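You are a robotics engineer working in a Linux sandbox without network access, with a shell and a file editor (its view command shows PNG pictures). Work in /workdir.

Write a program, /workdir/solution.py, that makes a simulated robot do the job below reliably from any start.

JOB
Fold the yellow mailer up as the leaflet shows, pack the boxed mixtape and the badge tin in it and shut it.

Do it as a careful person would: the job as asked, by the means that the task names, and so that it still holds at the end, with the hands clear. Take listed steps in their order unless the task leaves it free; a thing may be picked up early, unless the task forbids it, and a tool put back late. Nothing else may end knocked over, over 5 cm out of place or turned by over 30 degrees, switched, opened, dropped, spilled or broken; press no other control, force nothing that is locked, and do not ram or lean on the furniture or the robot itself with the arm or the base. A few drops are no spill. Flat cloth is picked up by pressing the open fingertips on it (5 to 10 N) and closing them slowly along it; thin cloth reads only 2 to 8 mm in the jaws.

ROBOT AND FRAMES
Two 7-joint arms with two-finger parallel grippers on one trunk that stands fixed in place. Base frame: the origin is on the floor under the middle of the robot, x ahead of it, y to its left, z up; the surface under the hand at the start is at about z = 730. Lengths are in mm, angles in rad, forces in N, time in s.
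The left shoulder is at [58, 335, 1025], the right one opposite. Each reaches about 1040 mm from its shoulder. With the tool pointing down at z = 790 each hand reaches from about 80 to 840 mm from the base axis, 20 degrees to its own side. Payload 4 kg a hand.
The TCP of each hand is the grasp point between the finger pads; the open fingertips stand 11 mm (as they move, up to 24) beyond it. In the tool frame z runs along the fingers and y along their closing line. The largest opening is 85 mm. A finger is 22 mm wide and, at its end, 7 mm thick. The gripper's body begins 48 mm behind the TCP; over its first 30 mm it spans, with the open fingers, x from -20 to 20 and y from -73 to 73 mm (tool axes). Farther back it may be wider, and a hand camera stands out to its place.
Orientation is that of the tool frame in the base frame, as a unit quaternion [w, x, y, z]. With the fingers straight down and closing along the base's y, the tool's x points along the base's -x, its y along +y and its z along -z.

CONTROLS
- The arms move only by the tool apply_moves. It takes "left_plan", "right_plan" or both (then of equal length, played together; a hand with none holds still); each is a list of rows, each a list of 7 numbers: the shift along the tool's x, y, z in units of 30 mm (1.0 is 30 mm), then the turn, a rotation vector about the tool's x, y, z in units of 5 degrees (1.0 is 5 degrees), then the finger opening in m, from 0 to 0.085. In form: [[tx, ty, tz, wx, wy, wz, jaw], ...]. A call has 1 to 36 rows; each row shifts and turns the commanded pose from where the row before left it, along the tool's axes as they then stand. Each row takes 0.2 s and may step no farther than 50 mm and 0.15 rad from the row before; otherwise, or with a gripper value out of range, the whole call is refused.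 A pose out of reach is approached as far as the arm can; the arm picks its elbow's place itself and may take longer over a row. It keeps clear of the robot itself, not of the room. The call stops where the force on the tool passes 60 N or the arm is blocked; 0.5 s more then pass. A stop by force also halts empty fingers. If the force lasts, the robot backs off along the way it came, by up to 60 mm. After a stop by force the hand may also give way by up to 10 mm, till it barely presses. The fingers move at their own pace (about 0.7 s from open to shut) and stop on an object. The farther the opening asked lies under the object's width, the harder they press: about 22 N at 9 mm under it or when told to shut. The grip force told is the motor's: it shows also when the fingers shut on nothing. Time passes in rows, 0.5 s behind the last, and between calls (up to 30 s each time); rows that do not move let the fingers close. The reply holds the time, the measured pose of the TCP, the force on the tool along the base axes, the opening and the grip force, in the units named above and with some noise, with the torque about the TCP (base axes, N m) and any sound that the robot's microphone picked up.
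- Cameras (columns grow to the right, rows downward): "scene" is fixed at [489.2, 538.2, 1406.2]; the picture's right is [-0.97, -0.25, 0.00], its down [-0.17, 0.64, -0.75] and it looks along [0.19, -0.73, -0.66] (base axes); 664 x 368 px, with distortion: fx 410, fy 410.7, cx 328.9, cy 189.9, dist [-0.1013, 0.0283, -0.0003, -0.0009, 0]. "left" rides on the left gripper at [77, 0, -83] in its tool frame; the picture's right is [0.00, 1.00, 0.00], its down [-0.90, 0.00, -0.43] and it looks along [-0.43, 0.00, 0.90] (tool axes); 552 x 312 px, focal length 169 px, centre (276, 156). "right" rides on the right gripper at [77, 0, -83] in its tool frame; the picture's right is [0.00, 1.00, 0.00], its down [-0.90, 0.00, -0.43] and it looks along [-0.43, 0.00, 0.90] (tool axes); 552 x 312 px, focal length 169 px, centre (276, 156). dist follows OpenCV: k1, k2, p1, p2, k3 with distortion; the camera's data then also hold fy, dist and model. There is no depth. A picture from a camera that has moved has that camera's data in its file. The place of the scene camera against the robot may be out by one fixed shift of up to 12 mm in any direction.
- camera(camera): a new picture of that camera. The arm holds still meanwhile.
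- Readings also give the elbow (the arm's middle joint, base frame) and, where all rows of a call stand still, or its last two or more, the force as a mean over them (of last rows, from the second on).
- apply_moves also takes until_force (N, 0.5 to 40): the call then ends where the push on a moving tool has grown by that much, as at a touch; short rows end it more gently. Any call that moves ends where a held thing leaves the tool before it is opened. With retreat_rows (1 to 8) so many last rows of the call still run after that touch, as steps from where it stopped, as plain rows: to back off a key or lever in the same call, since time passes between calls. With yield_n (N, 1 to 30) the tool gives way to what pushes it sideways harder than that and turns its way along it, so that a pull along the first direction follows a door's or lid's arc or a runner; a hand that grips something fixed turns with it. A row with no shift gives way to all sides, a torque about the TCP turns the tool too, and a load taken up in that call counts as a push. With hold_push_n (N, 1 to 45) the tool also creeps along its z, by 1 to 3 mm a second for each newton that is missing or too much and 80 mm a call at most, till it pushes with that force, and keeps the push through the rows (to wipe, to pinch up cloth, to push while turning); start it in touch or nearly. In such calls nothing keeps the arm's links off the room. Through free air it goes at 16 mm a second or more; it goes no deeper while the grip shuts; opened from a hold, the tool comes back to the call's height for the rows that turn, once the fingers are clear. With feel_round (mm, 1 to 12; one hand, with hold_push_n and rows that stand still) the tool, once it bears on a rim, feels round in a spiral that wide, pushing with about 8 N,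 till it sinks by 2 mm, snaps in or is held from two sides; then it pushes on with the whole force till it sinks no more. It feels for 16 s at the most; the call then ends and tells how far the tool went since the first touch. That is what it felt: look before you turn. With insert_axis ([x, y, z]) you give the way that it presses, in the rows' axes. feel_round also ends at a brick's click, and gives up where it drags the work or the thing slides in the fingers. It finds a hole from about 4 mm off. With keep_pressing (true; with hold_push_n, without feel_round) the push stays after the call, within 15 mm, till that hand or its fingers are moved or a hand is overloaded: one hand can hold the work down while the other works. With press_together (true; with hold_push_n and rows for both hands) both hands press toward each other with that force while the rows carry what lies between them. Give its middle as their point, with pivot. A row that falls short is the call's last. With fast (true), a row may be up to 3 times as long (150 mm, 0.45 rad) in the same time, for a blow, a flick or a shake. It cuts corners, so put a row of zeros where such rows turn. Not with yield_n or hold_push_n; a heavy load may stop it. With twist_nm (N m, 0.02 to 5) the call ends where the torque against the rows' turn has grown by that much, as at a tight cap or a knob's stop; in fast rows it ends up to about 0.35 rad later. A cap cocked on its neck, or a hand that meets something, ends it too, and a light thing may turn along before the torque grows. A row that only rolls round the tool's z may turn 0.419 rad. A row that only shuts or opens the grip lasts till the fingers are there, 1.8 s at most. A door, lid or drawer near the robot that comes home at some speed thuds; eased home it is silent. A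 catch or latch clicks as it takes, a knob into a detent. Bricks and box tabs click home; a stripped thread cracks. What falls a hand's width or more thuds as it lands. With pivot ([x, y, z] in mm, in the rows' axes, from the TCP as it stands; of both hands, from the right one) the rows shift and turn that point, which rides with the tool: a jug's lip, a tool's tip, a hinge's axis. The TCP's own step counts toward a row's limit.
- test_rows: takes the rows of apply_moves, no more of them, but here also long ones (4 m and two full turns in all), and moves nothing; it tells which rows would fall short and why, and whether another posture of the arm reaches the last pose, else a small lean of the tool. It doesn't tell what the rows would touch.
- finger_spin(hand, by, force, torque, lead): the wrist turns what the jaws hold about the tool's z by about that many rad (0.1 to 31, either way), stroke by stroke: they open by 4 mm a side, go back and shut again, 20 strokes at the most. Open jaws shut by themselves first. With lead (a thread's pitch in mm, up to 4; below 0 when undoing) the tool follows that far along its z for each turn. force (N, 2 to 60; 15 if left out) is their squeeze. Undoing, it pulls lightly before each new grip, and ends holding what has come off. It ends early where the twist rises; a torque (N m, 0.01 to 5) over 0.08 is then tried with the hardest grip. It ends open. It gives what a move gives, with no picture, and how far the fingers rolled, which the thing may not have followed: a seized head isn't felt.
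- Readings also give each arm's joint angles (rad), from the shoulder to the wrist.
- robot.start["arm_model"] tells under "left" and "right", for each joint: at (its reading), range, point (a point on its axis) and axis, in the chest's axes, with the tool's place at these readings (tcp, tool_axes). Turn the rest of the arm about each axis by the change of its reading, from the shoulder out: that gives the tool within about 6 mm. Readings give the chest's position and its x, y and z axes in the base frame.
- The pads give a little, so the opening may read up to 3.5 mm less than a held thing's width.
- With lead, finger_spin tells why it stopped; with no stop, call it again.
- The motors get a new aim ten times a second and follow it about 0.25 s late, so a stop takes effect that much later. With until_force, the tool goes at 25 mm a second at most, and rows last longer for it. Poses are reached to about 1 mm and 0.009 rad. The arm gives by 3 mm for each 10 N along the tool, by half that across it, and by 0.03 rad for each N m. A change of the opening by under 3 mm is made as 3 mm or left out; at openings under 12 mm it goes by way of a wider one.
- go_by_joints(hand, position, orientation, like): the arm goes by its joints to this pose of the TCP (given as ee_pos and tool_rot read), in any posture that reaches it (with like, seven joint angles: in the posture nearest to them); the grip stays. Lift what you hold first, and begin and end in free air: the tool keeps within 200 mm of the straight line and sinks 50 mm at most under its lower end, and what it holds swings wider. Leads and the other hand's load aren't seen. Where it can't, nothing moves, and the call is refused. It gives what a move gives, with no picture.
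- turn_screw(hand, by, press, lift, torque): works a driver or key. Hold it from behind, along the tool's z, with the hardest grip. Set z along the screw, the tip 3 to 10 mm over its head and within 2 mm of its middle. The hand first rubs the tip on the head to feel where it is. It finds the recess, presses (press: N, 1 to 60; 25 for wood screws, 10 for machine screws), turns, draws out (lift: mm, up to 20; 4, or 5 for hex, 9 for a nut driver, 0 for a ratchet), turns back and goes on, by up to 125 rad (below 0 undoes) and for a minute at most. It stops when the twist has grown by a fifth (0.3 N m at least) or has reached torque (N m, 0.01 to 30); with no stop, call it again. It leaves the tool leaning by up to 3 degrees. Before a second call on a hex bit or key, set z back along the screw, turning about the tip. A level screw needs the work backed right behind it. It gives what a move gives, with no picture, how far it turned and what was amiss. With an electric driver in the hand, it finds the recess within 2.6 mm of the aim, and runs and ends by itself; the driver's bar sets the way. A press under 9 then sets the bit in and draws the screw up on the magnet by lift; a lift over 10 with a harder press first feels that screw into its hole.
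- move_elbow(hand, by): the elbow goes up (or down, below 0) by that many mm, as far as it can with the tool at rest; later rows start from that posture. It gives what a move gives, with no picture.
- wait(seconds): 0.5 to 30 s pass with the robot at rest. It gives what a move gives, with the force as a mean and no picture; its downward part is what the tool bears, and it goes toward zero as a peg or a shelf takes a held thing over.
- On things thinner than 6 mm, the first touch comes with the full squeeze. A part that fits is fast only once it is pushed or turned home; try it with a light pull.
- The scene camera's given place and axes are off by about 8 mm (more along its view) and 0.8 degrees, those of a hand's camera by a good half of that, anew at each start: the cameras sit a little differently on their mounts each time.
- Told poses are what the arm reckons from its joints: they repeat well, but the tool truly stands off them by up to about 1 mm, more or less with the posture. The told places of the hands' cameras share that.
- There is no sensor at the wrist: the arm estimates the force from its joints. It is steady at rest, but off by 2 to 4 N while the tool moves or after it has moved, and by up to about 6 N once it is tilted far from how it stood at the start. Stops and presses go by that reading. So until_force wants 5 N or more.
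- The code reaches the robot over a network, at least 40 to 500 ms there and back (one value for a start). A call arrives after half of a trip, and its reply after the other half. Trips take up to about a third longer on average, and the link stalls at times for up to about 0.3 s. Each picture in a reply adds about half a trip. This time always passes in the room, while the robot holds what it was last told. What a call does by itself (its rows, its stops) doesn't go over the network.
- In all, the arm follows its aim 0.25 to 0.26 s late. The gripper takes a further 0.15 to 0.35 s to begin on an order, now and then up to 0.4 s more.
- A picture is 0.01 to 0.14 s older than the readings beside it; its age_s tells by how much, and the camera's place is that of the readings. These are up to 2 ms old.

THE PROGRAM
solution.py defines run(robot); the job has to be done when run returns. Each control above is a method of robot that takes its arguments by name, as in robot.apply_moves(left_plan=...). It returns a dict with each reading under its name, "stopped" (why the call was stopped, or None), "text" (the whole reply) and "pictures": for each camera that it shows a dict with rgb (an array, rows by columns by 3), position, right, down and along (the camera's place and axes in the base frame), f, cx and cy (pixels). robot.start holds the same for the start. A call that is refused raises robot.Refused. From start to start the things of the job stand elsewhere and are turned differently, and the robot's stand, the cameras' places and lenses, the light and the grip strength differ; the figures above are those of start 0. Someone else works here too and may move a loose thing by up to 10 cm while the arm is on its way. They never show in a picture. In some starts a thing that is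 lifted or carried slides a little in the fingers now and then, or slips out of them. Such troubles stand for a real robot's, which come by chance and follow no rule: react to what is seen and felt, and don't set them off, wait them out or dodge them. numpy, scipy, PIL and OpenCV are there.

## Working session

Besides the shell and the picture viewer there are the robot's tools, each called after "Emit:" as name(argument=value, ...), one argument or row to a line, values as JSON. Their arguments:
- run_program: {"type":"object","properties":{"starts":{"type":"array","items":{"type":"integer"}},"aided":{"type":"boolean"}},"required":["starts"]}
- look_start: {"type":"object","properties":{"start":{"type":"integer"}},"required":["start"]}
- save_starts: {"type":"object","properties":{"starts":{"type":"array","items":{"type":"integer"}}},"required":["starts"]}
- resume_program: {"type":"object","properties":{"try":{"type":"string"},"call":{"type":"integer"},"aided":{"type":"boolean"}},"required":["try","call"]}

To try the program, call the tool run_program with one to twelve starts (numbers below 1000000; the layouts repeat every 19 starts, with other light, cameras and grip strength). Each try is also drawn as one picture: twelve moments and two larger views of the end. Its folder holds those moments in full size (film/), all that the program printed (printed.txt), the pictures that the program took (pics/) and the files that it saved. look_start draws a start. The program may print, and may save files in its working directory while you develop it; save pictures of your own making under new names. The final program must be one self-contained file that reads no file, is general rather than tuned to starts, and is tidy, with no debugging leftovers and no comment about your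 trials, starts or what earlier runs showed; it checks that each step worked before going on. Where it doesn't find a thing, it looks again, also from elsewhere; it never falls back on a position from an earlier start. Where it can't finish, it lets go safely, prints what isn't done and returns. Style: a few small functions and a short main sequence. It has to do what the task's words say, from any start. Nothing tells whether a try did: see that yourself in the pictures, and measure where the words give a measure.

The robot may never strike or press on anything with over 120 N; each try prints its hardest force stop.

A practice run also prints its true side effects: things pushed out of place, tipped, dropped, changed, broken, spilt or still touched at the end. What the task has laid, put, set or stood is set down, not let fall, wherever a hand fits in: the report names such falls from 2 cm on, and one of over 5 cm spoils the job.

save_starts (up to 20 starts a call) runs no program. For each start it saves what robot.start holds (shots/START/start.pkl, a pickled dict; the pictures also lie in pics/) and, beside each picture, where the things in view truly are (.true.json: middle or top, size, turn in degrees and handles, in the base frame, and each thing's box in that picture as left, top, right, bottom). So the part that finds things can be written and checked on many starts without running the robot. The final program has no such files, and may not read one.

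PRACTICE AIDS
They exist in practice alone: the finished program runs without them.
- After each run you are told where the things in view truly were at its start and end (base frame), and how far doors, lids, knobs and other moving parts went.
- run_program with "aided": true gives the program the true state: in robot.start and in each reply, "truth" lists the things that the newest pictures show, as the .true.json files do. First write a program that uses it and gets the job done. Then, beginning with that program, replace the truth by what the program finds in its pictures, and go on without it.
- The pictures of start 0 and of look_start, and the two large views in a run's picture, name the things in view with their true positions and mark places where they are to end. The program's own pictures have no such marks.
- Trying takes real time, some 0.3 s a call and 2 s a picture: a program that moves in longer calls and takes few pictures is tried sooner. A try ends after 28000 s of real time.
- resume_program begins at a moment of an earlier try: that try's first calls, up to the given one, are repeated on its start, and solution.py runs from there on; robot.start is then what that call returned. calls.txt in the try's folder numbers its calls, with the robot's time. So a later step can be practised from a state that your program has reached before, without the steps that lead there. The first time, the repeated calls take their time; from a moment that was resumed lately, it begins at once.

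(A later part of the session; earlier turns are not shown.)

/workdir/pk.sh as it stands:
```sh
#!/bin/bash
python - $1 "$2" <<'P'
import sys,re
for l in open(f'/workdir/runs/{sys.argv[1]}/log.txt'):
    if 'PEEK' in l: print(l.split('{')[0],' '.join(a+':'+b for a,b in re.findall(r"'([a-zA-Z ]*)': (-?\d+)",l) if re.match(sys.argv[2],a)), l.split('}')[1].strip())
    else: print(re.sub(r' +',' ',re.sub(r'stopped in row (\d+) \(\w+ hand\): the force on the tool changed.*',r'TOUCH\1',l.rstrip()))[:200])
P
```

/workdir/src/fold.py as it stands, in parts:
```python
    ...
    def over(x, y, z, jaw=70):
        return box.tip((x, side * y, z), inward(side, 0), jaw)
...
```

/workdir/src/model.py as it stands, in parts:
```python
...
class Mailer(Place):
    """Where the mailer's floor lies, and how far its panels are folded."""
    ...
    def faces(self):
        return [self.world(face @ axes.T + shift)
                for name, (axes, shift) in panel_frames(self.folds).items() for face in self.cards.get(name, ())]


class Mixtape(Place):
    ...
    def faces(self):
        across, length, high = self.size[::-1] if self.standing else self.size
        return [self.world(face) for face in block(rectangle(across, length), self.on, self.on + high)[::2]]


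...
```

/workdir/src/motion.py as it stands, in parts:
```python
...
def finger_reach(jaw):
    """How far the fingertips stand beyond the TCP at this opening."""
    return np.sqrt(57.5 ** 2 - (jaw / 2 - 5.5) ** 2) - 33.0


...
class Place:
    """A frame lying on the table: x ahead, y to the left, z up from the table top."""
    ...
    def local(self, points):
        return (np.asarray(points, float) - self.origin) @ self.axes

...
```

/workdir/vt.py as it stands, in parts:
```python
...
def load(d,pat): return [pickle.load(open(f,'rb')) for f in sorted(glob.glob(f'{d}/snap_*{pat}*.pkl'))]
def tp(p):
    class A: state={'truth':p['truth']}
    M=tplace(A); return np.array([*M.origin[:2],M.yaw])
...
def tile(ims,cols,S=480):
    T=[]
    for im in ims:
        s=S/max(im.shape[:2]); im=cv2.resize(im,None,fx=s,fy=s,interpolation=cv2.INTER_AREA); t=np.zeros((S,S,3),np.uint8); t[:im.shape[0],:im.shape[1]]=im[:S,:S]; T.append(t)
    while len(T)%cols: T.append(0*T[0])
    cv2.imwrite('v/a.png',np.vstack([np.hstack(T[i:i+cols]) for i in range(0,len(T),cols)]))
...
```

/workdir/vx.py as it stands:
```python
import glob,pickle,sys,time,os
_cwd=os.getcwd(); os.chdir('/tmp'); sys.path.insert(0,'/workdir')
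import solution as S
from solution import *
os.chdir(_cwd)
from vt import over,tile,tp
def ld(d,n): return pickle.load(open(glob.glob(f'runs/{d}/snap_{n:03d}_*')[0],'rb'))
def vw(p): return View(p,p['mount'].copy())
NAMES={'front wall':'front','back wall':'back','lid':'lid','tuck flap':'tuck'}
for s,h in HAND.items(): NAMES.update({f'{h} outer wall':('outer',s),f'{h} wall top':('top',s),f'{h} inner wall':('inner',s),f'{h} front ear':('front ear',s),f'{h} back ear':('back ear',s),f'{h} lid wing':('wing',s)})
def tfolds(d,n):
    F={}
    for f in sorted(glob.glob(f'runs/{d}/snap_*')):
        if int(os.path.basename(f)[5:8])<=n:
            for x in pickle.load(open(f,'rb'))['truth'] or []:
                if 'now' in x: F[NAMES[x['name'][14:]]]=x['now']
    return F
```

```bash
cd /workdir && ./pk.sh 050_start3 'R(inner|outer|wall)'
```

```text
 start [89.8, 69.6, 108.9] tab y 95.54 z 6.75
2 163s run<_run_code l z6 w0.0 F[-1 -1 32] r z14 w9.1 F[ 0 -2 0]
 repinch [89.9, 70.5, 109.6] tab y 96.79 z 6.61
4 164s run<_run_code l z6 w0.0 F[-1 -1 32] r z64 w23.9 F[ 1 1 -2]
 open [89.8, 69.6, 108.9] tab y 95.54 z 6.75
6 166s run<_run_code l z6 w0.0 F[ 0 -1 31] r z54 w0.0 F[-7 -4 32]
 press [90.5, 68.7, 109.7] tab y 95.43 z 6.76
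8 171s run<_run_code l z7 w0.0 F[-1 -1 34] r z23 w9.1 F[ 1 -1 -9]
 lifted [90.0, 69.4, 110.7] tab y 96.82 z 6.73
10 173s run<_run_code l z7 w0.0 F[-1 -1 32] r z26 w17.2 F[0 0 0]
 gap 17 [89.8, 69.6, 108.8] tab y 95.46 z 6.75
12 174s run<_run_code l z7 w0.0 F[-1 0 31] r z22 w9.1 F[-5 -5 21]
 down [90.4, 70.4, 109.7] tab y 96.75 z 6.57
14 176s run<_run_code l z7 w0.0 F[-1 0 32] r z64 w24.4 F[ 0 1 -1]
 open [89.7, 72.0, 106.8] tab y 95.69 z 6.48
16 178s run<_run_code l z7 w0.0 F[-1 -1 31] r z52 w0.0 F[-6 -2 29] [('heard', 'click, click')]
 press [90.5, 93.7, 86.9] tab y 96.78 z 3.80
```

```bash
cd /workdir && cat > /tmp/a.py <<'E'
import sys; sys.path.insert(0,'/workdir')
from vx import *
for d in ('048_start18','048_start12'):
    for l in open(f'runs/{d}/states.txt'):
        n,s=l.split(' ',1)
        if 202<=int(n)<=206:
            s=eval(s); b=Place(*s['box'][0]); p,R,j=s['goal'][1]; R=np.array(R); print(d,n,b.local(np.array(p)+R@[0,j/2,finger_reach(j)]))
ims=[]
for d,n in (('048_start18',209),('048_start18',210),('048_start12',209),('048_start12',210)):
    p=ld(d,n); v=vw(p); F=tfolds(d,n); ims.append(over(p,v,Mailer(*tp(p),{**F,'lid':90,'tuck':90,('wing',1):92,('wing',-1):102}).faces(),k=4))
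tile(ims,4,400)
E
python /tmp/a.py
```

```text
048_start18 202 [ 76.  -0. 142.]
048_start18 203 [-38.  -0.  60.]
048_start18 204 [-59.57   0.72  60.53]
048_start18 205 [-64.   0.  38.]
048_start18 206 [-66.   0. 110.]
048_start12 202 [ 76.  -0. 142.]
048_start12 203 [-38.  -0.  60.]
048_start12 204 [-61.26   0.26  60.22]
048_start12 205 [-64.  -0.  38.]
048_start12 206 [-66.   0. 110.]
```

View /workdir/v/a.png

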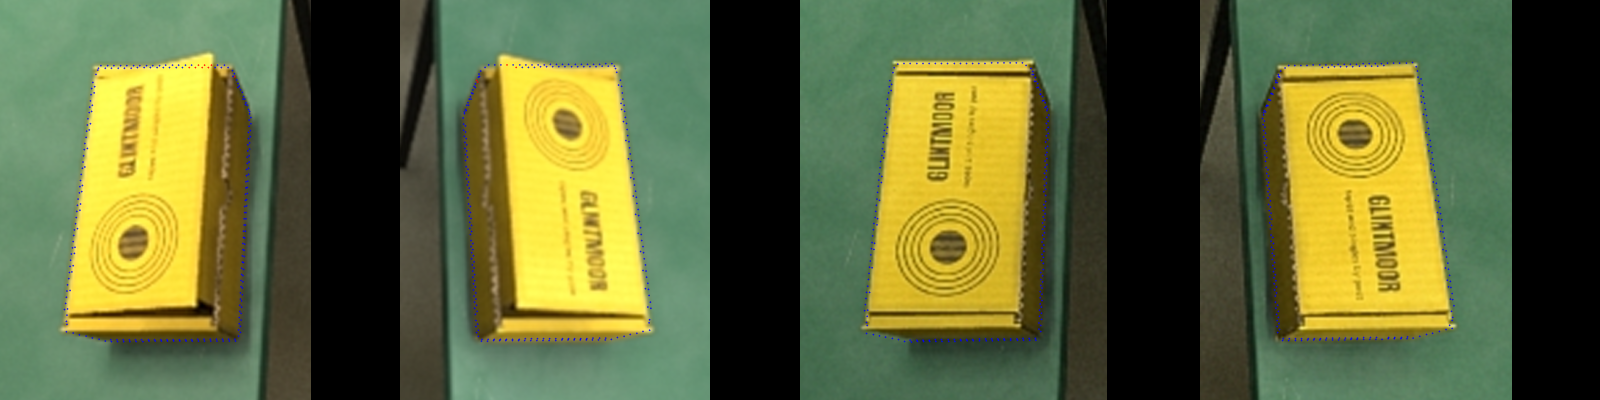

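```bash
cd /workdir && cat > pkd.py <<'E'
from vx import *
for d in sorted(sum([glob.glob('runs/'+a+'*') for a in sys.argv[1:]],[])):
    out=[]
    for f in sorted(glob.glob(d+'/snap_*packed*')):
        p=pickle.load(open(f,'rb')); b=Place(*tp(p)); out.append(' '.join('%s %s'%(x['name'][6:],b.local(x['centre']).round(1)) for x in p['truth'] if x['name'] in('boxed mixtape','badge tin')))
    print(d[5:],' | '.join(out))
E
python pkd.py 048; grep -h "THING packed" runs/048*/log.txt | cut -c1-170;  grep -h -E "put_in" runs/048_start{18,12}/log.txt | cut -c1-170
```

```text
048_start12 mixtape [ 3.3 27.9 11. ] tin [ 229.7 -364.4   10. ] | mixtape [ 3.3 27.9 11. ] tin [ 229.7 -364.4   10. ] | mixtape [ 3.2 27.1 11. ] tin [  2.4 -56.9  13. ] | mixtape [ 3.2 27.1 11. ] tin [  2.4 -56.9  13. ]
048_start18 mixtape [ 2.8 29.4 11. ] tin [ 261.9 -288.2   10. ] | mixtape [ 3.5 29.4 11. ] tin [ 261.5 -289.    10. ] | mixtape [ 3.5 29.  11. ] tin [  4.2 -58.   13. ] | mixtape [ 3.5 29.  11. ] tin [  4.2 -58.   13. ]
048_start2 mixtape [ 3.3 32.6 11. ] tin [ 196.8 -430.7   10. ] | mixtape [ 3.3 32.6 11. ] tin [ 196.8 -430.7   10. ] | mixtape [ 3.2 32.5 11. ] tin [ -0.1 -57.5  13. ] | mixtape [ 3.2 32.5 11. ] tin [ -0.1 -57.5  13. ]
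048_start3 mixtape [ 3.4 29.4 11. ] tin [ 184.  -346.3   10. ] | mixtape [ 3.1 29.4 11. ] tin [ 184.2 -346.    10. ] | mixtape [ 3.1 29.4 11. ] tin [ 184.2 -346.    10. ] | mixtape [ 3.3 29.  11. ] tin [  3.6 -55.   13. ] | mixtape [ 3.3 29.  11. ] tin [  3.6 -55.   13. ]
127   THING packed<pack mixtape (array([559.8,  29. ,   4.4]), False, '0.99') ('true', [559.0, 30.0, 741.0], 0.0, 180)
172   THING packed<pack badge tin (array([556.1, -55.2,   0. ]), False, '0.97') ('true', [558.0, -55.0, 743.0], -24.0, 0)
134   THING packed<pack mixtape (array([563.6,  31.7,   6.8]), False, '0.99') ('true', [561.0, 30.0, 741.0], 1.0, 180)
172   THING packed<pack badge tin (array([560.6, -58.7,   0. ]), False, '0.98') ('true', [562.0, -58.0, 743.0], -3.0, 0)
126   THING packed<pack mixtape (array([553.6,  33.1,   7.9]), False, '0.99') ('true', [555.0, 33.0, 741.0], 2.0, 180)
164   THING packed<pack badge tin (array([552.3, -56.4,   0. ]), False, '0.98') ('true', [554.0, -58.0, 743.0], 38.0, 0)
129   THING packed<pack mixtape (array([558.1,  31.6,   8.6]), False, '0.99') ('true', [557.0, 30.0, 741.0], 2.0, 180)
159   THING packed<pack badge tin (array([558.1, -53.8,   0. ]), False, '0.98') ('true', [559.0, -55.0, 743.0], 8.0, 0)
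126 271s put_in<pack l z57 w68.9 F[-2 -1 -1] r z63 w50.4 F[-1 -2 36]  
127 273s put_in<pack l z21 w68.9 F[-4  0  3] r z63 w49.9 F[ 0 -2 36]  
128 274s put_in<pack l z20 w68.9 F[-5  4  5] r z63 w49.9 F[-1 -2 36]  
129 277s put_in<pack l z22 w73.3 F[ 1 -1  0] r z63 w49.9 F[ 0 -2 36]  
130 279s put_in<pack l z115 w75.1 F[-2  0  0] r z63 w49.9 F[ 0 -2 35]  
164 330s put_in<pack l z62 w49.9 F[-2  1 36] r z57 w49.9 F[1 1 0]  
165 332s put_in<pack l z62 w49.9 F[-2  1 36] r z18 w49.9 F[-1  0  2]  
166 333s put_in<pack l z62 w49.9 F[-2  0 35] r z18 w49.9 F[-2 -1  0]  
167 335s put_in<pack l z62 w49.9 F[-2  1 35] r z19 w55.9 F[-2  1  1]  
168 337s put_in<pack l z62 w49.9 F[-2  1 35] r z110 w56.4 F[-1  0  1]  
119 257s put_in<pack l z57 w68.8 F[1 0 1] r z62 w50.5 F[ 1 -1 36]  
120 259s put_in<pack l z21 w68.8 F[-2 -1  5] r z62 w50.5 F[ 2 -2 36]  
121 260s put_in<pack l z20 w68.8 F[-2  5  5] r z62 w50.5 F[ 2 -1 36]  
122 262s put_in<pack l z21 w74.1 F[0 3 4] r z62 w50.5 F[ 1 -1 36]  
123 263s put_in<pack l z115 w75.3 F[ 2 -2  1] r z63 w50.5 F[ 1  0 35]  
164 314s put_in<pack l z63 w50.5 F[ 1  0 36] r z56 w49.6 F[ 3 -1  2]  
165 316s put_in<pack l z63 w50.5 F[ 1  0 35] r z18 w49.6 F[0 0 2]  
166 317s put_in<pack l z63 w50.5 F[ 1  0 36] r z17 w49.6 F[ 2 -1  3]  
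167 320s put_in<pack l z63 w50.5 F[ 0  0 36] r z18 w56.1 F[0 0 0]  
168 321s put_in<pack l z63 w50.5 F[ 1  1 36] r z110 w56.4 F[1 0 3]  
```

```bash
cd /workdir && wc -l src/*.py && cat mk.sh && cat src/motion.py src/model.py
```

```text
   68 src/dev.py
  276 src/fold.py
   67 src/look.py
   34 src/main.py
  105 src/model.py
  192 src/motion.py
  162 src/pack.py
  242 src/vision.py
 1146 total
#!/bin/bash
# ./mk.sh final | ./mk.sh [tN.py]
cd /workdir; S="src/motion.py src/model.py src/vision.py src/look.py src/fold.py src/pack.py src/main.py"
if [ "$1" = final ]; then cat $S > solution.py; else cat $S src/dev.py "$@" > solution.py; fi
import re

import cv2
import numpy as np
from scipy.spatial.transform import Rotation

HAND = {1: 'left', -1: 'right'}      # a side is +1 (left) or -1 (right) throughout
UP = np.array([0.0, 0.0, 1.0])
TABLE = 730.0


class Trouble(Exception):
    """A step that could not be done."""


def attempt(step, *arguments, times=3):
    """Repeat a step, which tells whether it worked, till it has."""
    if not any(step(*arguments) for _ in range(times)):
        raise Trouble('could not ' + step.__name__.replace('_', ' '))


# ---------------------------------------------------------------- poses

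def turn(axis, degrees):
    axis = np.asarray(axis, float)
    return Rotation.from_rotvec(axis / np.linalg.norm(axis) * np.radians(degrees)).as_matrix()


def aim(ahead=0.0, left=0.0, spin=0.0):
    """Tool axes: fingers down, spun about the vertical, then leant to point ahead and to the left."""
    return turn([1, 0, 0], left) @ turn([0, 1, 0], -ahead) @ turn(UP, spin) @ np.diag([-1.0, 1.0, -1.0])


def pointing(tilt, heading, spin=0.0):
    """Tool axes: fingers down and spun about the vertical, then tilted to point toward this heading."""
    return turn([*polar(1.0, heading - 90), 0.0], tilt) @ aim(spin=spin)


def inward(side, tilt, ahead=0.0):
    """Tool axes that point from this side toward the middle (and so many degrees ahead), the camera on top."""
    return pointing(tilt, -side * (90 - ahead), side * (90 + ahead))


def blend(value, start, end, first, last):
    """Goes from first to last as value goes from start to end."""
    return first + (last - first) * float(np.clip((value - start) / (end - start), 0, 1))


def polar(radius, degrees):
    return radius * np.array([np.cos(np.radians(degrees)), np.sin(np.radians(degrees))])


def finger_reach(jaw):
    """How far the fingertips stand beyond the TCP at this opening."""
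    return np.sqrt(57.5 ** 2 - (jaw / 2 - 5.5) ** 2) - 33.0


def row(start, end):
    """The row of apply_moves that leads from one goal (TCP position, tool axes, opening) to the next."""
    shift, spin = (end[0] - start[0]) @ start[1], Rotation.from_matrix(start[1].T @ end[1]).as_rotvec()
    return [float(v) for v in (*shift / 30, *np.degrees(spin) / 5, end[2] / 1000)]


class Place:
    """A frame lying on the table: x ahead, y to the left, z up from the table top."""

    def __init__(self, x, y, yaw=0.0):
        self.move_to(x, y, yaw)

    def move_to(self, x, y, yaw):
        self.pose = np.array([x, y, yaw], float)
        self.origin, self.yaw, self.axes = np.array([x, y, TABLE]), yaw, turn(UP, yaw)

    def world(self, points):
        return np.asarray(points, float) @ self.axes.T + self.origin

    def local(self, points):
        return (np.asarray(points, float) - self.origin) @ self.axes

    def tip(self, point, axes, jaw=0.0, offset=(0.0, 0.0)):
        """The goal that puts the middle of the fingertips (or a spot beside it) at this point."""
        axes = self.axes @ axes
        return self.world(point) - axes @ [*offset, finger_reach(jaw)], axes, jaw

    def touch(self, point, normal, axes):
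        """The goal that sets the shut fingertips' nearest corner on a face with this outward normal."""
        return self.tip(point, axes, 0.0, -np.clip(4 * np.asarray(normal) @ axes[:, :2], -1, 1) * (11, 7))


# ---------------------------------------------------------------- arms

class Arms:
    """Moves the hands through goals (TCP position, tool axes, opening in mm) in the base frame."""

    def __init__(self, robot):
        self.robot, self.state = robot, dict(robot.start)
        self.goal = {s: (*self.pose(s), min(self.width(s), 85.0)) for s in HAND}
        self.mounts = {s: np.zeros(6) for s in HAND}
        self.loaded = set()

    def pose(self, side):
        w, x, y, z = self.state[HAND[side] + '_tool_rot']
        return np.array(self.state[HAND[side] + '_ee_pos'], float), Rotation.from_quat([x, y, z, w]).as_matrix()

    def width(self, side):
        return max(float(self.state[HAND[side] + '_grip_width']), 0.0)

    def tips(self, side):
        position, axes = self.pose(side)
        return position + axes[:, 2] * finger_reach(self.width(side))

    def settle(self, side):
        """Take the measured pose for the commanded one."""
        self.goal[side] = (*self.pose(side), self.goal[side][2])

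    def shifted(self, side, by, jaw=None):
        position, axes, now = self.goal[side]
        return position + by, axes, now if jaw is None else jaw

    def call(self, control, **options):
        try:
            reply = getattr(self.robot, control)(**options)
        except self.robot.Refused as refusal:
            raise Trouble(str(refusal)) from None
        self.state.update(reply)
        return reply

    def steps(self, paths, step):
        """Cut paths ({side: goals}, played together) into a list of {side: goal}, each one row from the last."""
        steps = [{s: self.goal[s] for s in paths}]
        for i in range(max(map(len, paths.values()))):
            legs = {}
            for s, path in paths.items():
                (p, axes, _), (q, to_axes, jaw) = steps[-1][s], path[min(i, len(path) - 1)]
                legs[s] = p, axes, q - p, Rotation.from_matrix(axes.T @ to_axes).as_rotvec(), jaw
            n = int(np.ceil(max(max(np.linalg.norm(d) / step, np.linalg.norm(w) / 0.145, 0.5)
                                for _, _, d, w, _ in legs.values())))
            steps += [{s: (p + d * k / n, axes @ Rotation.from_rotvec(w * k / n).as_matrix(), jaw)
                       for s, (p, axes, d, w, jaw) in legs.items()} for k in range(1, n + 1)]
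        return steps[1:]

    def move(self, paths, step=48.0, carrying=False, **options):
        """Play paths together. False if ended by a touch that was asked for, or by losing what is carried."""
        steps = self.steps(paths, step)
        while steps:
            part, plans = steps[:36], {}
            for s in paths:
                goals = [self.goal[s]] + [each[s] for each in part]
                plans[HAND[s] + '_plan'] = [row(a, b) for a, b in zip(goals, goals[1:])]
            reply = self.call('apply_moves', **plans, **options)
            why = reply['stopped'] or ''.join(f'{k}: {v}' for k, v in reply.items() if 'as far as the arm can' in k)
            if not why:
                self.goal.update(part[-1])
                steps = steps[36:]
                continue
            done = min(int((re.findall(r'row (\d+)', why) or [1])[0]), len(part))
            self.goal.update(part[done - 1])
            for s in HAND:
                self.settle(s)
            if 'left the tool' in why and not carrying:      # only a flap that sprang out of the fingers
                rest = steps[done:]
                steps = self.steps({s: [each[s] for each in rest] for s in paths}, step) if rest else []
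            elif 'left the tool' in why or 'as much as was asked' in why:
                return False
            else:
                raise Trouble(why)
        return True

    def travel(self, paths):
        """A move that ends in free air, where the commanded pose can be squared with the measured one."""
        self.move(paths)
        for s in paths:
            if np.linalg.norm(self.pose(s)[0] - self.goal[s][0]) > 2.0:
                self.settle(s)

    def press(self, side, newtons):
        """Come down on what lies just under the hand, and stay pressed on it."""
        if self.move({side: [self.shifted(side, -22 * UP)]}, step=5, until_force=6):
            raise Trouble('nothing under the hand to hold')
        down = [float(v) for v in -self.goal[side][1][2]]
        self.move({side: [self.goal[side]] * 5}, hold_push_n=newtons, keep_pressing=True, insert_axis=down)
        self.settle(side)

    def rise(self, side, height):
        """Draw the hand back along its fingers till it is this high over the table."""
        position, axes, _ = self.goal[side]
        way = UP if axes[2, 2] > -0.8 else axes[:, 2] / axes[2, 2]
        if position[2] < TABLE + height:
            self.travel({side: [self.shifted(side, way * (TABLE + height - position[2]))]})

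    def view(self, side):
        return View(self.call('camera', camera=HAND[side])['pictures'][HAND[side]], self.mounts[side])


# ---------------------------------------------------------------- the mailer

def mirrored(half):
    return half + [(x, -y) for x, y in half[::-1]]


def mailer_panels():
    """Name: (parent, a point on the crease, the way out from the crease, outline), all as the blank lies flat.

    The blank's frame has its origin in the middle of the floor, x toward the lid and y to the left."""
    corner = [(226 + 20 * np.sin(a), 67 + 20 * np.cos(a)) for a in np.radians([0, 22, 45, 68, 90])]
    ear = [(55.5, 100), (55.5, 147), (83.5, 147), (98, 122), (100, 100)]
    wing = [(104, 92), (107, 103), (115, 114), (128, 123), (147, 130.5), (183, 130.5), (197, 92)]
    panels = {
        'floor': (None, (0, 0), (1, 0), mirrored([(-52.5, 103.2), (52.5, 103.2)])),
        'front': ('floor', (-52.5, 0), (-1, 0), mirrored([(-101.5, 100), (-52.5, 100)])),
        'back': ('floor', (52.5, 0), (1, 0), mirrored([(52.5, 100), (101.5, 100)])),
        'lid': ('back', (101.5, 0), (1, 0), mirrored([(101.5, 92), (204.5, 92)])),
        'tuck': ('lid', (204.5, 0), (1, 0), mirrored([(204.5, 87)] + corner)),
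    }
    for s in HAND:
        def strip(near, far, half):
            return [(-half, near), (-half, far), (half, far), (half, near)]
        for name, parent, crease, outline in (
                ('outer', 'floor', 103.2, strip(103.2, 152.3, 52.5)),
                ('top', ('outer', s), 152.3, strip(152.3, 159.2, 50)),
                ('inner', ('top', s), 159.2, strip(159.2, 205.5, 49)),
                ('front ear', 'front', 100, [(-x, y) for x, y in ear]),
                ('back ear', 'back', 100, ear),
                ('wing', 'lid', 92, wing)):
            panels[name, s] = (parent, (0, s * crease), (0, s), [(x, s * y) for x, y in outline])
    return panels


PANELS = mailer_panels()
CARD = 3.0


def panel_frames(folds):
    """For each panel, the turn and shift that take it from the flat blank to where these folds (degrees) put it."""
    frames = {None: (np.eye(3), np.zeros(3))}
    for name, (parent, crease, out, _) in PANELS.items():
        axes, shift = frames[parent]
        fold, pivot = turn([out[1], -out[0], 0], folds.get(name, 0.0)), np.array([*crease, CARD / 2])
        frames[name] = axes @ fold, shift + axes @ (pivot - fold @ pivot)
    return frames


def block(outline, low, high):
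    """The faces of a prism, top and bottom first, each with its corners running anticlockwise from outside."""
    outline = list(outline)[::1 if cv2.contourArea(np.float32(outline), oriented=True) > 0 else -1]
    faces = [[(*p, high) for p in outline], [(*p, low) for p in outline[::-1]]]
    faces += [[(*p, low), (*q, low), (*q, high), (*p, high)] for p, q in zip(outline, outline[1:] + outline[:1])]
    return [np.array(face, float) for face in faces]


def rectangle(x, y):
    return [(x / 2, -y / 2), (x / 2, y / 2), (-x / 2, y / 2), (-x / 2, -y / 2)]


class Mailer(Place):
    """Where the mailer's floor lies, and how far its panels are folded."""
    cards = {name: block(panel[3], 0.4, CARD - 0.4)[:2] for name, panel in PANELS.items()}      # cut edges are not yellow

    def __init__(self, x, y, yaw=0.0, folds=()):
        super().__init__(x, y, yaw)
        self.folds = dict(folds)

    def faces(self):
        return [self.world(face @ axes.T + shift)
                for name, (axes, shift) in panel_frames(self.folds).items() for face in self.cards.get(name, ())]


class Mixtape(Place):
    """Its length lies along y. It stands on a long edge or lies flat, on the table or on something this high."""
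    name, colour, side, size, berth = 'mixtape', 'pink', 1, (69.0, 109.0, 17.0), 24
    postures = [(yaw, standing) for yaw in range(-90, 90, 10) for standing in (False, True)]

    def __init__(self, x, y, yaw=0.0, standing=False, on=0.0):
        super().__init__(x, y, (yaw + 90) % 180 - 90)
        self.standing, self.on = standing, on

    def faces(self):
        across, length, high = self.size[::-1] if self.standing else self.size
        return [self.world(face) for face in block(rectangle(across, length), self.on, self.on + high)[::2]]


class Tin(Place):
    name, colour, side, size, berth = 'badge tin', 'blue', -1, (50.0, 50.0, 21.0), -56
    postures = [(0, False)]

    def __init__(self, x, y, yaw=0.0, standing=False, on=0.0):
        super().__init__(x, y)
        self.standing, self.on = False, on

    def faces(self):
        """Only its lid looks blue."""
        return [self.world([(*polar(self.size[0] / 2, a), self.on + self.size[2] - 3) for a in range(0, 360, 24)])]


def finger_pads(position, axes, jaw):
    pad = block(rectangle(22, 7), finger_reach(jaw) - 33, finger_reach(jaw))
    return [position + (face + (0, s * (jaw / 2 + 3.5), 0)) @ axes.T for s in HAND for face in pad]
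```

```bash
cd /workdir && cat src/vision.py src/look.py
```

```text
# ---------------------------------------------------------------- seeing

def tints(rgb):
    """For each colour: how strong it is in each pixel, and which pixels have it. Blue takes in the tin's white glare."""
    r, g, b = cv2.GaussianBlur(np.asarray(rgb, np.float32), (0, 0), 0.6).transpose(2, 0, 1)
    least, most = np.min([r, g, b], 0), np.max([r, g, b], 0)
    strength = {'yellow': np.minimum(r, g) - b, 'pink': r - g, 'green': g - r, 'blue': b - np.maximum(r, g),
                'black': least - most}
    limit = {'yellow': 0.34 * most + 7, 'pink': 0.3 * most + 6, 'green': 0.14 * most + 3, 'blue': 27 - 0.12 * b,
             'black': 0.1 * most - 26}
    hue = {'yellow': r > 0.8 * g, 'pink': b > 0.75 * g, 'green': g > 0.92 * b, 'blue': b > 0, 'black': most < 150}
    return {colour: (strength[colour], hue[colour] & (strength[colour] > limit[colour])) for colour in strength}


def sample(image, pixels):
    """The image's values at these pixels, 0 outside it."""
    pixels = np.asarray(pixels, np.float32)
    return cv2.remap(image.astype(np.float32), pixels[..., 0], pixels[..., 1], cv2.INTER_LINEAR)


class View:
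    """A picture of a hand's camera. Its mount is the camera's error: a shift (mm) and a turn (mrad) in its own axes."""

    def __init__(self, picture, mount):
        self.mount, self.f = mount, picture['f']
        self.position, self.centre = np.array(picture['position']), np.array([picture['cx'], picture['cy']]) - 0.5
        self.axes = np.array([picture['right'], picture['down'], picture['along']])
        self.tints = tints(picture['rgb'])

    def camera(self):
        axes = Rotation.from_rotvec(self.mount[3:] / 1000).as_matrix() @ self.axes
        return self.position + self.mount[:3] @ self.axes, axes

    def project(self, points):
        position, axes = self.camera()
        local = (points - position) @ axes.T
        return self.centre + self.f * local[..., :2] / np.maximum(local[..., 2:], 10.0)

    def ground(self, pixel, z):
        """Where the ray through this pixel comes down to this height."""
        position, axes = self.camera()
        ray = np.append((pixel - self.centre) / self.f, 1.0) @ axes
        return position + ray * (z - position[2]) / min(ray[2], -0.05)

    def draw(self, faces):
        """The silhouette of the faces that look toward the camera, and their edges as pairs of corners."""
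        pixels, first, edges = self.project(np.vstack(faces)).astype(np.float32), 0, []
        mask = np.zeros(self.tints['green'][1].shape, np.uint8)
        for face in faces:
            ring = np.arange(first, first + len(face))
            if cv2.contourArea(pixels[ring], oriented=True) < 0:
                cv2.fillConvexPoly(mask, np.round(pixels[ring] * 16).astype(np.int32), 1, shift=4)
                edges += zip(ring, np.roll(ring, 1))
            first += len(face)
        return mask, edges

    def outline(self, faces):
        """Points along the silhouette, as weights on the faces' corners, and the outward normals there."""
        (mask, edges), pixels = self.draw(faces), self.project(np.vstack(faces))
        weights, normals = [np.zeros((0, len(pixels)))], [np.zeros((0, 2))]
        for i, j in edges:
            way = pixels[j] - pixels[i]
            n = min(int(np.linalg.norm(way) / 2.5), 200)
            if n:
                part = np.zeros((n, len(pixels)))
                part[:, j] = (np.arange(n) + 0.5) / n
                part[:, i] = 1 - part[:, j]
                weights.append(part)
                normals.append(np.tile([way[1], -way[0]] / np.linalg.norm(way), (n, 1)))
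        weights, normals = np.vstack(weights), np.vstack(normals)
        if not len(weights):
            return weights, normals
        beyond = (weights @ pixels)[:, None] + normals[:, None] * np.array([[2.0], [3.5]])
        free = sample(1 - mask, beyond).min(1) > 0.9
        return weights[free], normals[free]

    def edge_offsets(self, colour, pixels, normals, reach):
        """How far along each normal the colour ends, NaN where it does not within reach."""
        strength, mask = self.tints[colour]
        offsets = np.arange(-reach - 2, reach + 2.1, 0.5)
        lines = pixels[:, None] + normals[:, None] * offsets[:, None]
        level, inside = sample(strength, lines), sample(mask, lines)
        fall = level[:, :-4] - level[:, 4:]
        ends = (inside[:, :-8] > 0.5) & (inside[:, 8:] < 0.5)
        score = np.where(ends, fall[:, 2:-2], 0) / (1 + (offsets[4:-4] / reach) ** 2)
        best = score.argmax(1)
        a, b, c = (fall[np.arange(len(best)), best + k] for k in (1, 2, 3))
        peak = np.clip((a - c) / np.minimum(2 * (a - 2 * b + c), -1e-3), -1, 1)
        bleed = 0.0 if colour == 'black' else 0.4      # a bright colour looks a little larger than it is
        return np.where(score.max(1) > 5, offsets[4:-4][best] + 0.5 * peak - bleed, np.nan)

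    def agreement(self, colour, faces):
        """Counts of pixels: that bear these faces out, that speak against them, and where they may be hidden."""
        model, seen = self.draw(faces)[0], self.tints[colour][1]
        near = cv2.connectedComponents((model | seen).astype(np.uint8))[1]
        stray = np.isin(near, np.unique(near[model > 0])) & (cv2.dilate(model, np.ones((3, 3))) == 0)
        missing, bare = ~seen & (cv2.erode(model, np.ones((3, 3))) > 0), self.tints['green'][1]
        return np.array([np.sum(seen & (model > 0)), np.sum(stray | missing & bare), np.sum(missing & ~bare)])


def fit(sights, values, spreads, mounts=(), reaches=(10, 7, 5, 3, 3, 2, 2)):
    """Adjust values (and the mounts given) till in each sight (view, colour, shape) the outline lies on the colour's edge."""
    values = np.array(values, float)
    unknowns = [(values, i) for i in range(len(values))] + [(mount, i) for mount in mounts for i in range(6)]
    spreads = np.concatenate([spreads] + [[5, 5, 5, 8, 8, 8]] * len(mounts))
    moved = np.zeros(len(unknowns))

    def corner_pixels():
        corners = {shape: np.vstack(shape(values)) for shape in {shape for _, _, shape in sights}}
        return [view.project(corners[shape]) for view, _, shape in sights]
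    for reach in reaches:
        before, slopes = corner_pixels(), []
        for array, i in unknowns:
            array[i] += 0.1
            slopes.append([(after - pixels) / 0.1 for after, pixels in zip(corner_pixels(), before)])
            array[i] -= 0.1
        rows, gaps = [np.zeros((0, len(unknowns)))], [[]]
        for k, (view, colour, shape) in enumerate(sights):
            weights, normals = view.outline(shape(values))
            if len(weights):
                gap = view.edge_offsets(colour, weights @ before[k], normals, reach)
                rows.append(np.transpose([np.sum(weights @ slope[k] * normals, 1) for slope in slopes])[~np.isnan(gap)])
                gaps.append(gap[~np.isnan(gap)])
        rows, gaps, step = np.vstack(rows), np.concatenate(gaps), np.zeros(len(unknowns))
        for _ in range(4):
            trusted = rows.T / (1 + ((gaps - rows @ step) / (0.3 * reach)) ** 2) ** 2
            step = np.linalg.solve(trusted @ rows + np.diag(spreads ** -2.0), trusted @ gaps - moved / spreads ** 2)
        moved += step
        for (array, i), change in zip(unknowns, step):
            array[i] += change
    return values


def match(views, colour, faces):
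    """From 0 to 1: how well the views bear these faces out."""
    good, bad, _ = sum(view.agreement(colour, faces) for view in views)
    return good / (good + bad + 10)


def search(views, box, span, turns):
    """The pose round the mailer's present one at which it best covers the yellow."""
    shifts, faces = np.arange(-span, span + 1, 8.0), box.faces()
    grid = np.array([(x, y, 0) for x in shifts for y in shifts])
    scores = np.zeros((len(turns), len(grid)))
    middles = box.local([face.mean(0) for face in faces])
    for view in views:
        yellow = view.tints['yellow'][1].astype(np.uint8)
        border = np.exp(-(cv2.distanceTransform(yellow, 2, 3) + cv2.distanceTransform(1 - yellow, 2, 3)) ** 2 / 32)
        rim = box.local(view.outline(faces)[0] @ np.vstack(faces))
        for k, by in enumerate(turns):
            turned = Place(*box.pose + (0, 0, by))
            for image, points in ((border, rim[::len(rim) // 80 + 1]), (yellow, middles)):
                if len(points):
                    scores[k] += sample(image, view.project(grid[:, None] + turned.world(points))).mean(1)
    k, i = np.unravel_index(scores.argmax(), scores.shape)
    return box.pose + (*grid[i][:2], turns[k])


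def fit_mailer(views, pose, folds):
    """The mailer with these folds, fitted from this pose. Once it stands, its loose panels may lean a little."""
    play = {'front': 2, 'back': 2, 'lid': 2, 'tuck': 3}
    play.update({(name, s): by for name, by in (('wing', 4), ('front ear', 10), ('back ear', 10)) for s in HAND})
    loose = list(play) if folds.get('back') and not folds.get('lid') else []

    def mailer(values):
        return Mailer(*values[:3], {**folds, **dict(zip(loose, values[3:]))})

    def shape(values):
        return mailer(values).faces()
    return mailer(fit([(view, 'yellow', shape) for view in views], [*pose, *(folds.get(name, 0) for name in loose)],
                      [30, 30, 10, *map(play.get, loose)]))


def measure_mailer(views, box, made):
    """The mailer as the views show it, or None. A fold just made may have sprung back by any amount."""
    def support(name, angle):
        faces = Mailer(*seen.pose, {**seen.folds, name: angle}).faces()
        return sum(view.agreement('yellow', faces) for view in views) @ (0, -1, -0.5)
    for span in (0, 128):
        folds = {**box.folds, **made}
        pose = search(views, Mailer(*box.pose, folds), span, np.arange(-40, 41, 5)) if span else box.pose
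        seen = fit_mailer(views, pose, folds)
        for name, angle in made.items():
            other = max(np.arange(angle - 20, -41, -10), key=lambda a: support(name, a))
            if support(name, other) > support(name, seen.folds[name]) + 120:
                folds[name] = other
                seen = fit_mailer(views, seen.pose, folds)
        if match(views, 'yellow', seen.faces()) > 0.93:
            return Mailer(*seen.pose, folds)
    return None


def measure_thing(views, kind, on=0.0):
    """The mixtape or the tin as the views show it, or None."""
    guesses = []
    for view in views:
        mask = cv2.dilate(view.tints[kind.colour][1].astype(np.uint8), np.ones((3, 3)))
        for blob in cv2.findContours(mask, cv2.RETR_EXTERNAL, cv2.CHAIN_APPROX_SIMPLE)[0]:
            x, y, wide, high = cv2.boundingRect(blob)
            centre = np.array([x + wide / 2, y + high / 2]) - 0.5
            spot = view.ground(centre, TABLE + 10)
            if cv2.contourArea(blob) > 50 and 400 < spot[0] < 1000 and abs(spot[1]) < 540:
                for yaw, standing in kind.postures:
                    thing = kind(*spot[:2], yaw, standing, on)
                    for _ in range(2):
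                        pixels = view.project(np.vstack(thing.faces()))
                        off = spot - view.ground((pixels.min(0) + pixels.max(0)) / 2, TABLE + 10)
                        thing.move_to(*thing.pose + off)
                    guesses.append(thing)

    def score(thing):
        return match(views, kind.colour, thing.faces())

    def fitted(thing):
        def shape(values):
            return kind(*values, thing.standing, on).faces()
        return kind(*fit([(view, kind.colour, shape) for view in views], thing.pose, [10, 10, 10], reaches=(6, 4, 3, 2, 2)),
                    thing.standing, on)
    best = max(map(fitted, sorted(guesses, key=score)[-5:]), key=score, default=None)
    return best if best and score(best) > 0.85 else None


def table_edge(views):
    """A place on the table's front edge, straight ahead of the robot, its x pointing into the table."""
    xs, ys = np.arange(380.0, 600.0), np.arange(-400.0, 401.0, 8)
    points = []
    for view in views:
        pixels = view.project(np.array([[(x, y, TABLE) for x in xs] for y in ys]))
        (strength, green), yellow = view.tints['green'], view.tints['yellow'][1]
        level, on, off = sample(strength, pixels), sample(green, pixels), sample(~green & ~yellow, pixels)
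        rise = np.where((off[:, :-12] > 0.9) & (on[:, 12:] > 0.9), level[:, 8:-4] - level[:, 4:-8], 0)
        points += [(xs[6 + line.argmax()], y) for line, y in zip(rise, ys) if line.max() > 4]
    if len(points) < 20:
        return None
    x, y = np.transpose(points)
    near = np.abs(x - np.median(x)) < 15
    for limit in (8, 4, 3):
        slope, edge = np.polyfit(y[near], x[near], 1)
        near = np.abs(x - edge - slope * y) < limit
    return Place(edge, 0, -np.degrees(slope))


# ---------------------------------------------------------------- looking

POSTURE = [-0.15, 0.5, -0.75, 1.36, 0.33, 1.42, 2.4]      # leaves the wrist room to turn its camera inward


def overview(side, height=0.0):
    return np.array([510, 180 * side, 1050 + height]), aim(ahead=20, spin=10 * side), 0


def survey(arms):
    """Set the hands' cameras right by the blank and their own fingers. Gives the blank, the table's edge and the views."""
    for s in HAND:
        position, axes, _ = overview(s)
        x, y, z, w = Rotation.from_matrix(axes).as_quat().tolist()
        arms.call('go_by_joints', hand=HAND[s], position=position.tolist(), orientation=[w, x, y, z], like=POSTURE)
        arms.settle(s)

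    def flat(values):
        return Mailer(*values).faces()
    for height in (0, 40, 80):
        arms.mounts = {s: np.zeros(6) for s in HAND}
        arms.travel({s: [overview(s, height)] for s in HAND})
        views = [arms.view(s) for s in HAND]
        arms.travel({s: [(np.array([650, 290 * s, 980.0 + height]), inward(s, 45), 56)] * 3 for s in HAND})
        views += [arms.view(s) for s in HAND]
        pads = [(view, 'black', lambda _, faces=finger_pads(*arms.pose(s), arms.width(s)): faces)
                for s, view in zip(HAND, views[2:])]
        fit(pads, [], [], arms.mounts.values(), reaches=(12, 8, 5))
        blank = [(view, 'yellow', flat) for view in views]
        pose = fit(blank, search(views[:2], Mailer(650, 0), 240, np.arange(-60, 61, 5)), [50, 50, 20], reaches=(10, 7, 5))
        pose = fit(blank + pads, pose, [50, 50, 20], arms.mounts.values(), reaches=(7, 5, 3, 3, 2, 2))
        edge = table_edge(views[2:])
        if edge and min(match([view], 'yellow', flat(pose)) for view in views) > 0.9:
            return Mailer(*pose), edge, views
    raise Trouble('the flat mailer is not to be seen')


def inspect(arms, box, sides, made=()):
    """Look at the mailer from these sides and note where it is. Tells whether the folds just made have held."""
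    made = dict(made)
    for x, y, z in ((-160, 160, 205), (-180, 200, 270), (-20, 240, 330)):
        arms.travel({s: [box.tip((x, s * y, z), inward(s, 35))] for s in sides})
        seen = measure_mailer([arms.view(s) for s in sides], box, made)
        if seen:
            box.move_to(*seen.pose)
            box.folds = seen.folds
            return all(seen.folds[name] == angle for name, angle in made.items())
    raise Trouble('the mailer is not to be seen')


def find(arms, kind, near=None):
    """Look for a thing from above the place where it was last seen, then from farther off."""
    side = kind.side
    lookouts = [Place(600, 330 * side).tip((0, 0, 300), inward(side, 15)), overview(side),
                Place(690, 260 * side).tip((0, 0, 300), inward(side, 35)), overview(side, 100)]
    if near:
        over = Place(min(near.origin[0], 690), side * np.clip(side * near.origin[1], 270, 420))
        lookouts.insert(0, over.tip((0, 0, 220), inward(side, 0), 85))
    arms.rise(side, 210)
    for goal in lookouts:
        arms.travel({side: [goal]})
        thing = measure_thing([arms.view(side)], kind)
        if thing:
            return thing
    raise Trouble(f'the {kind.name} is not to be seen')
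```

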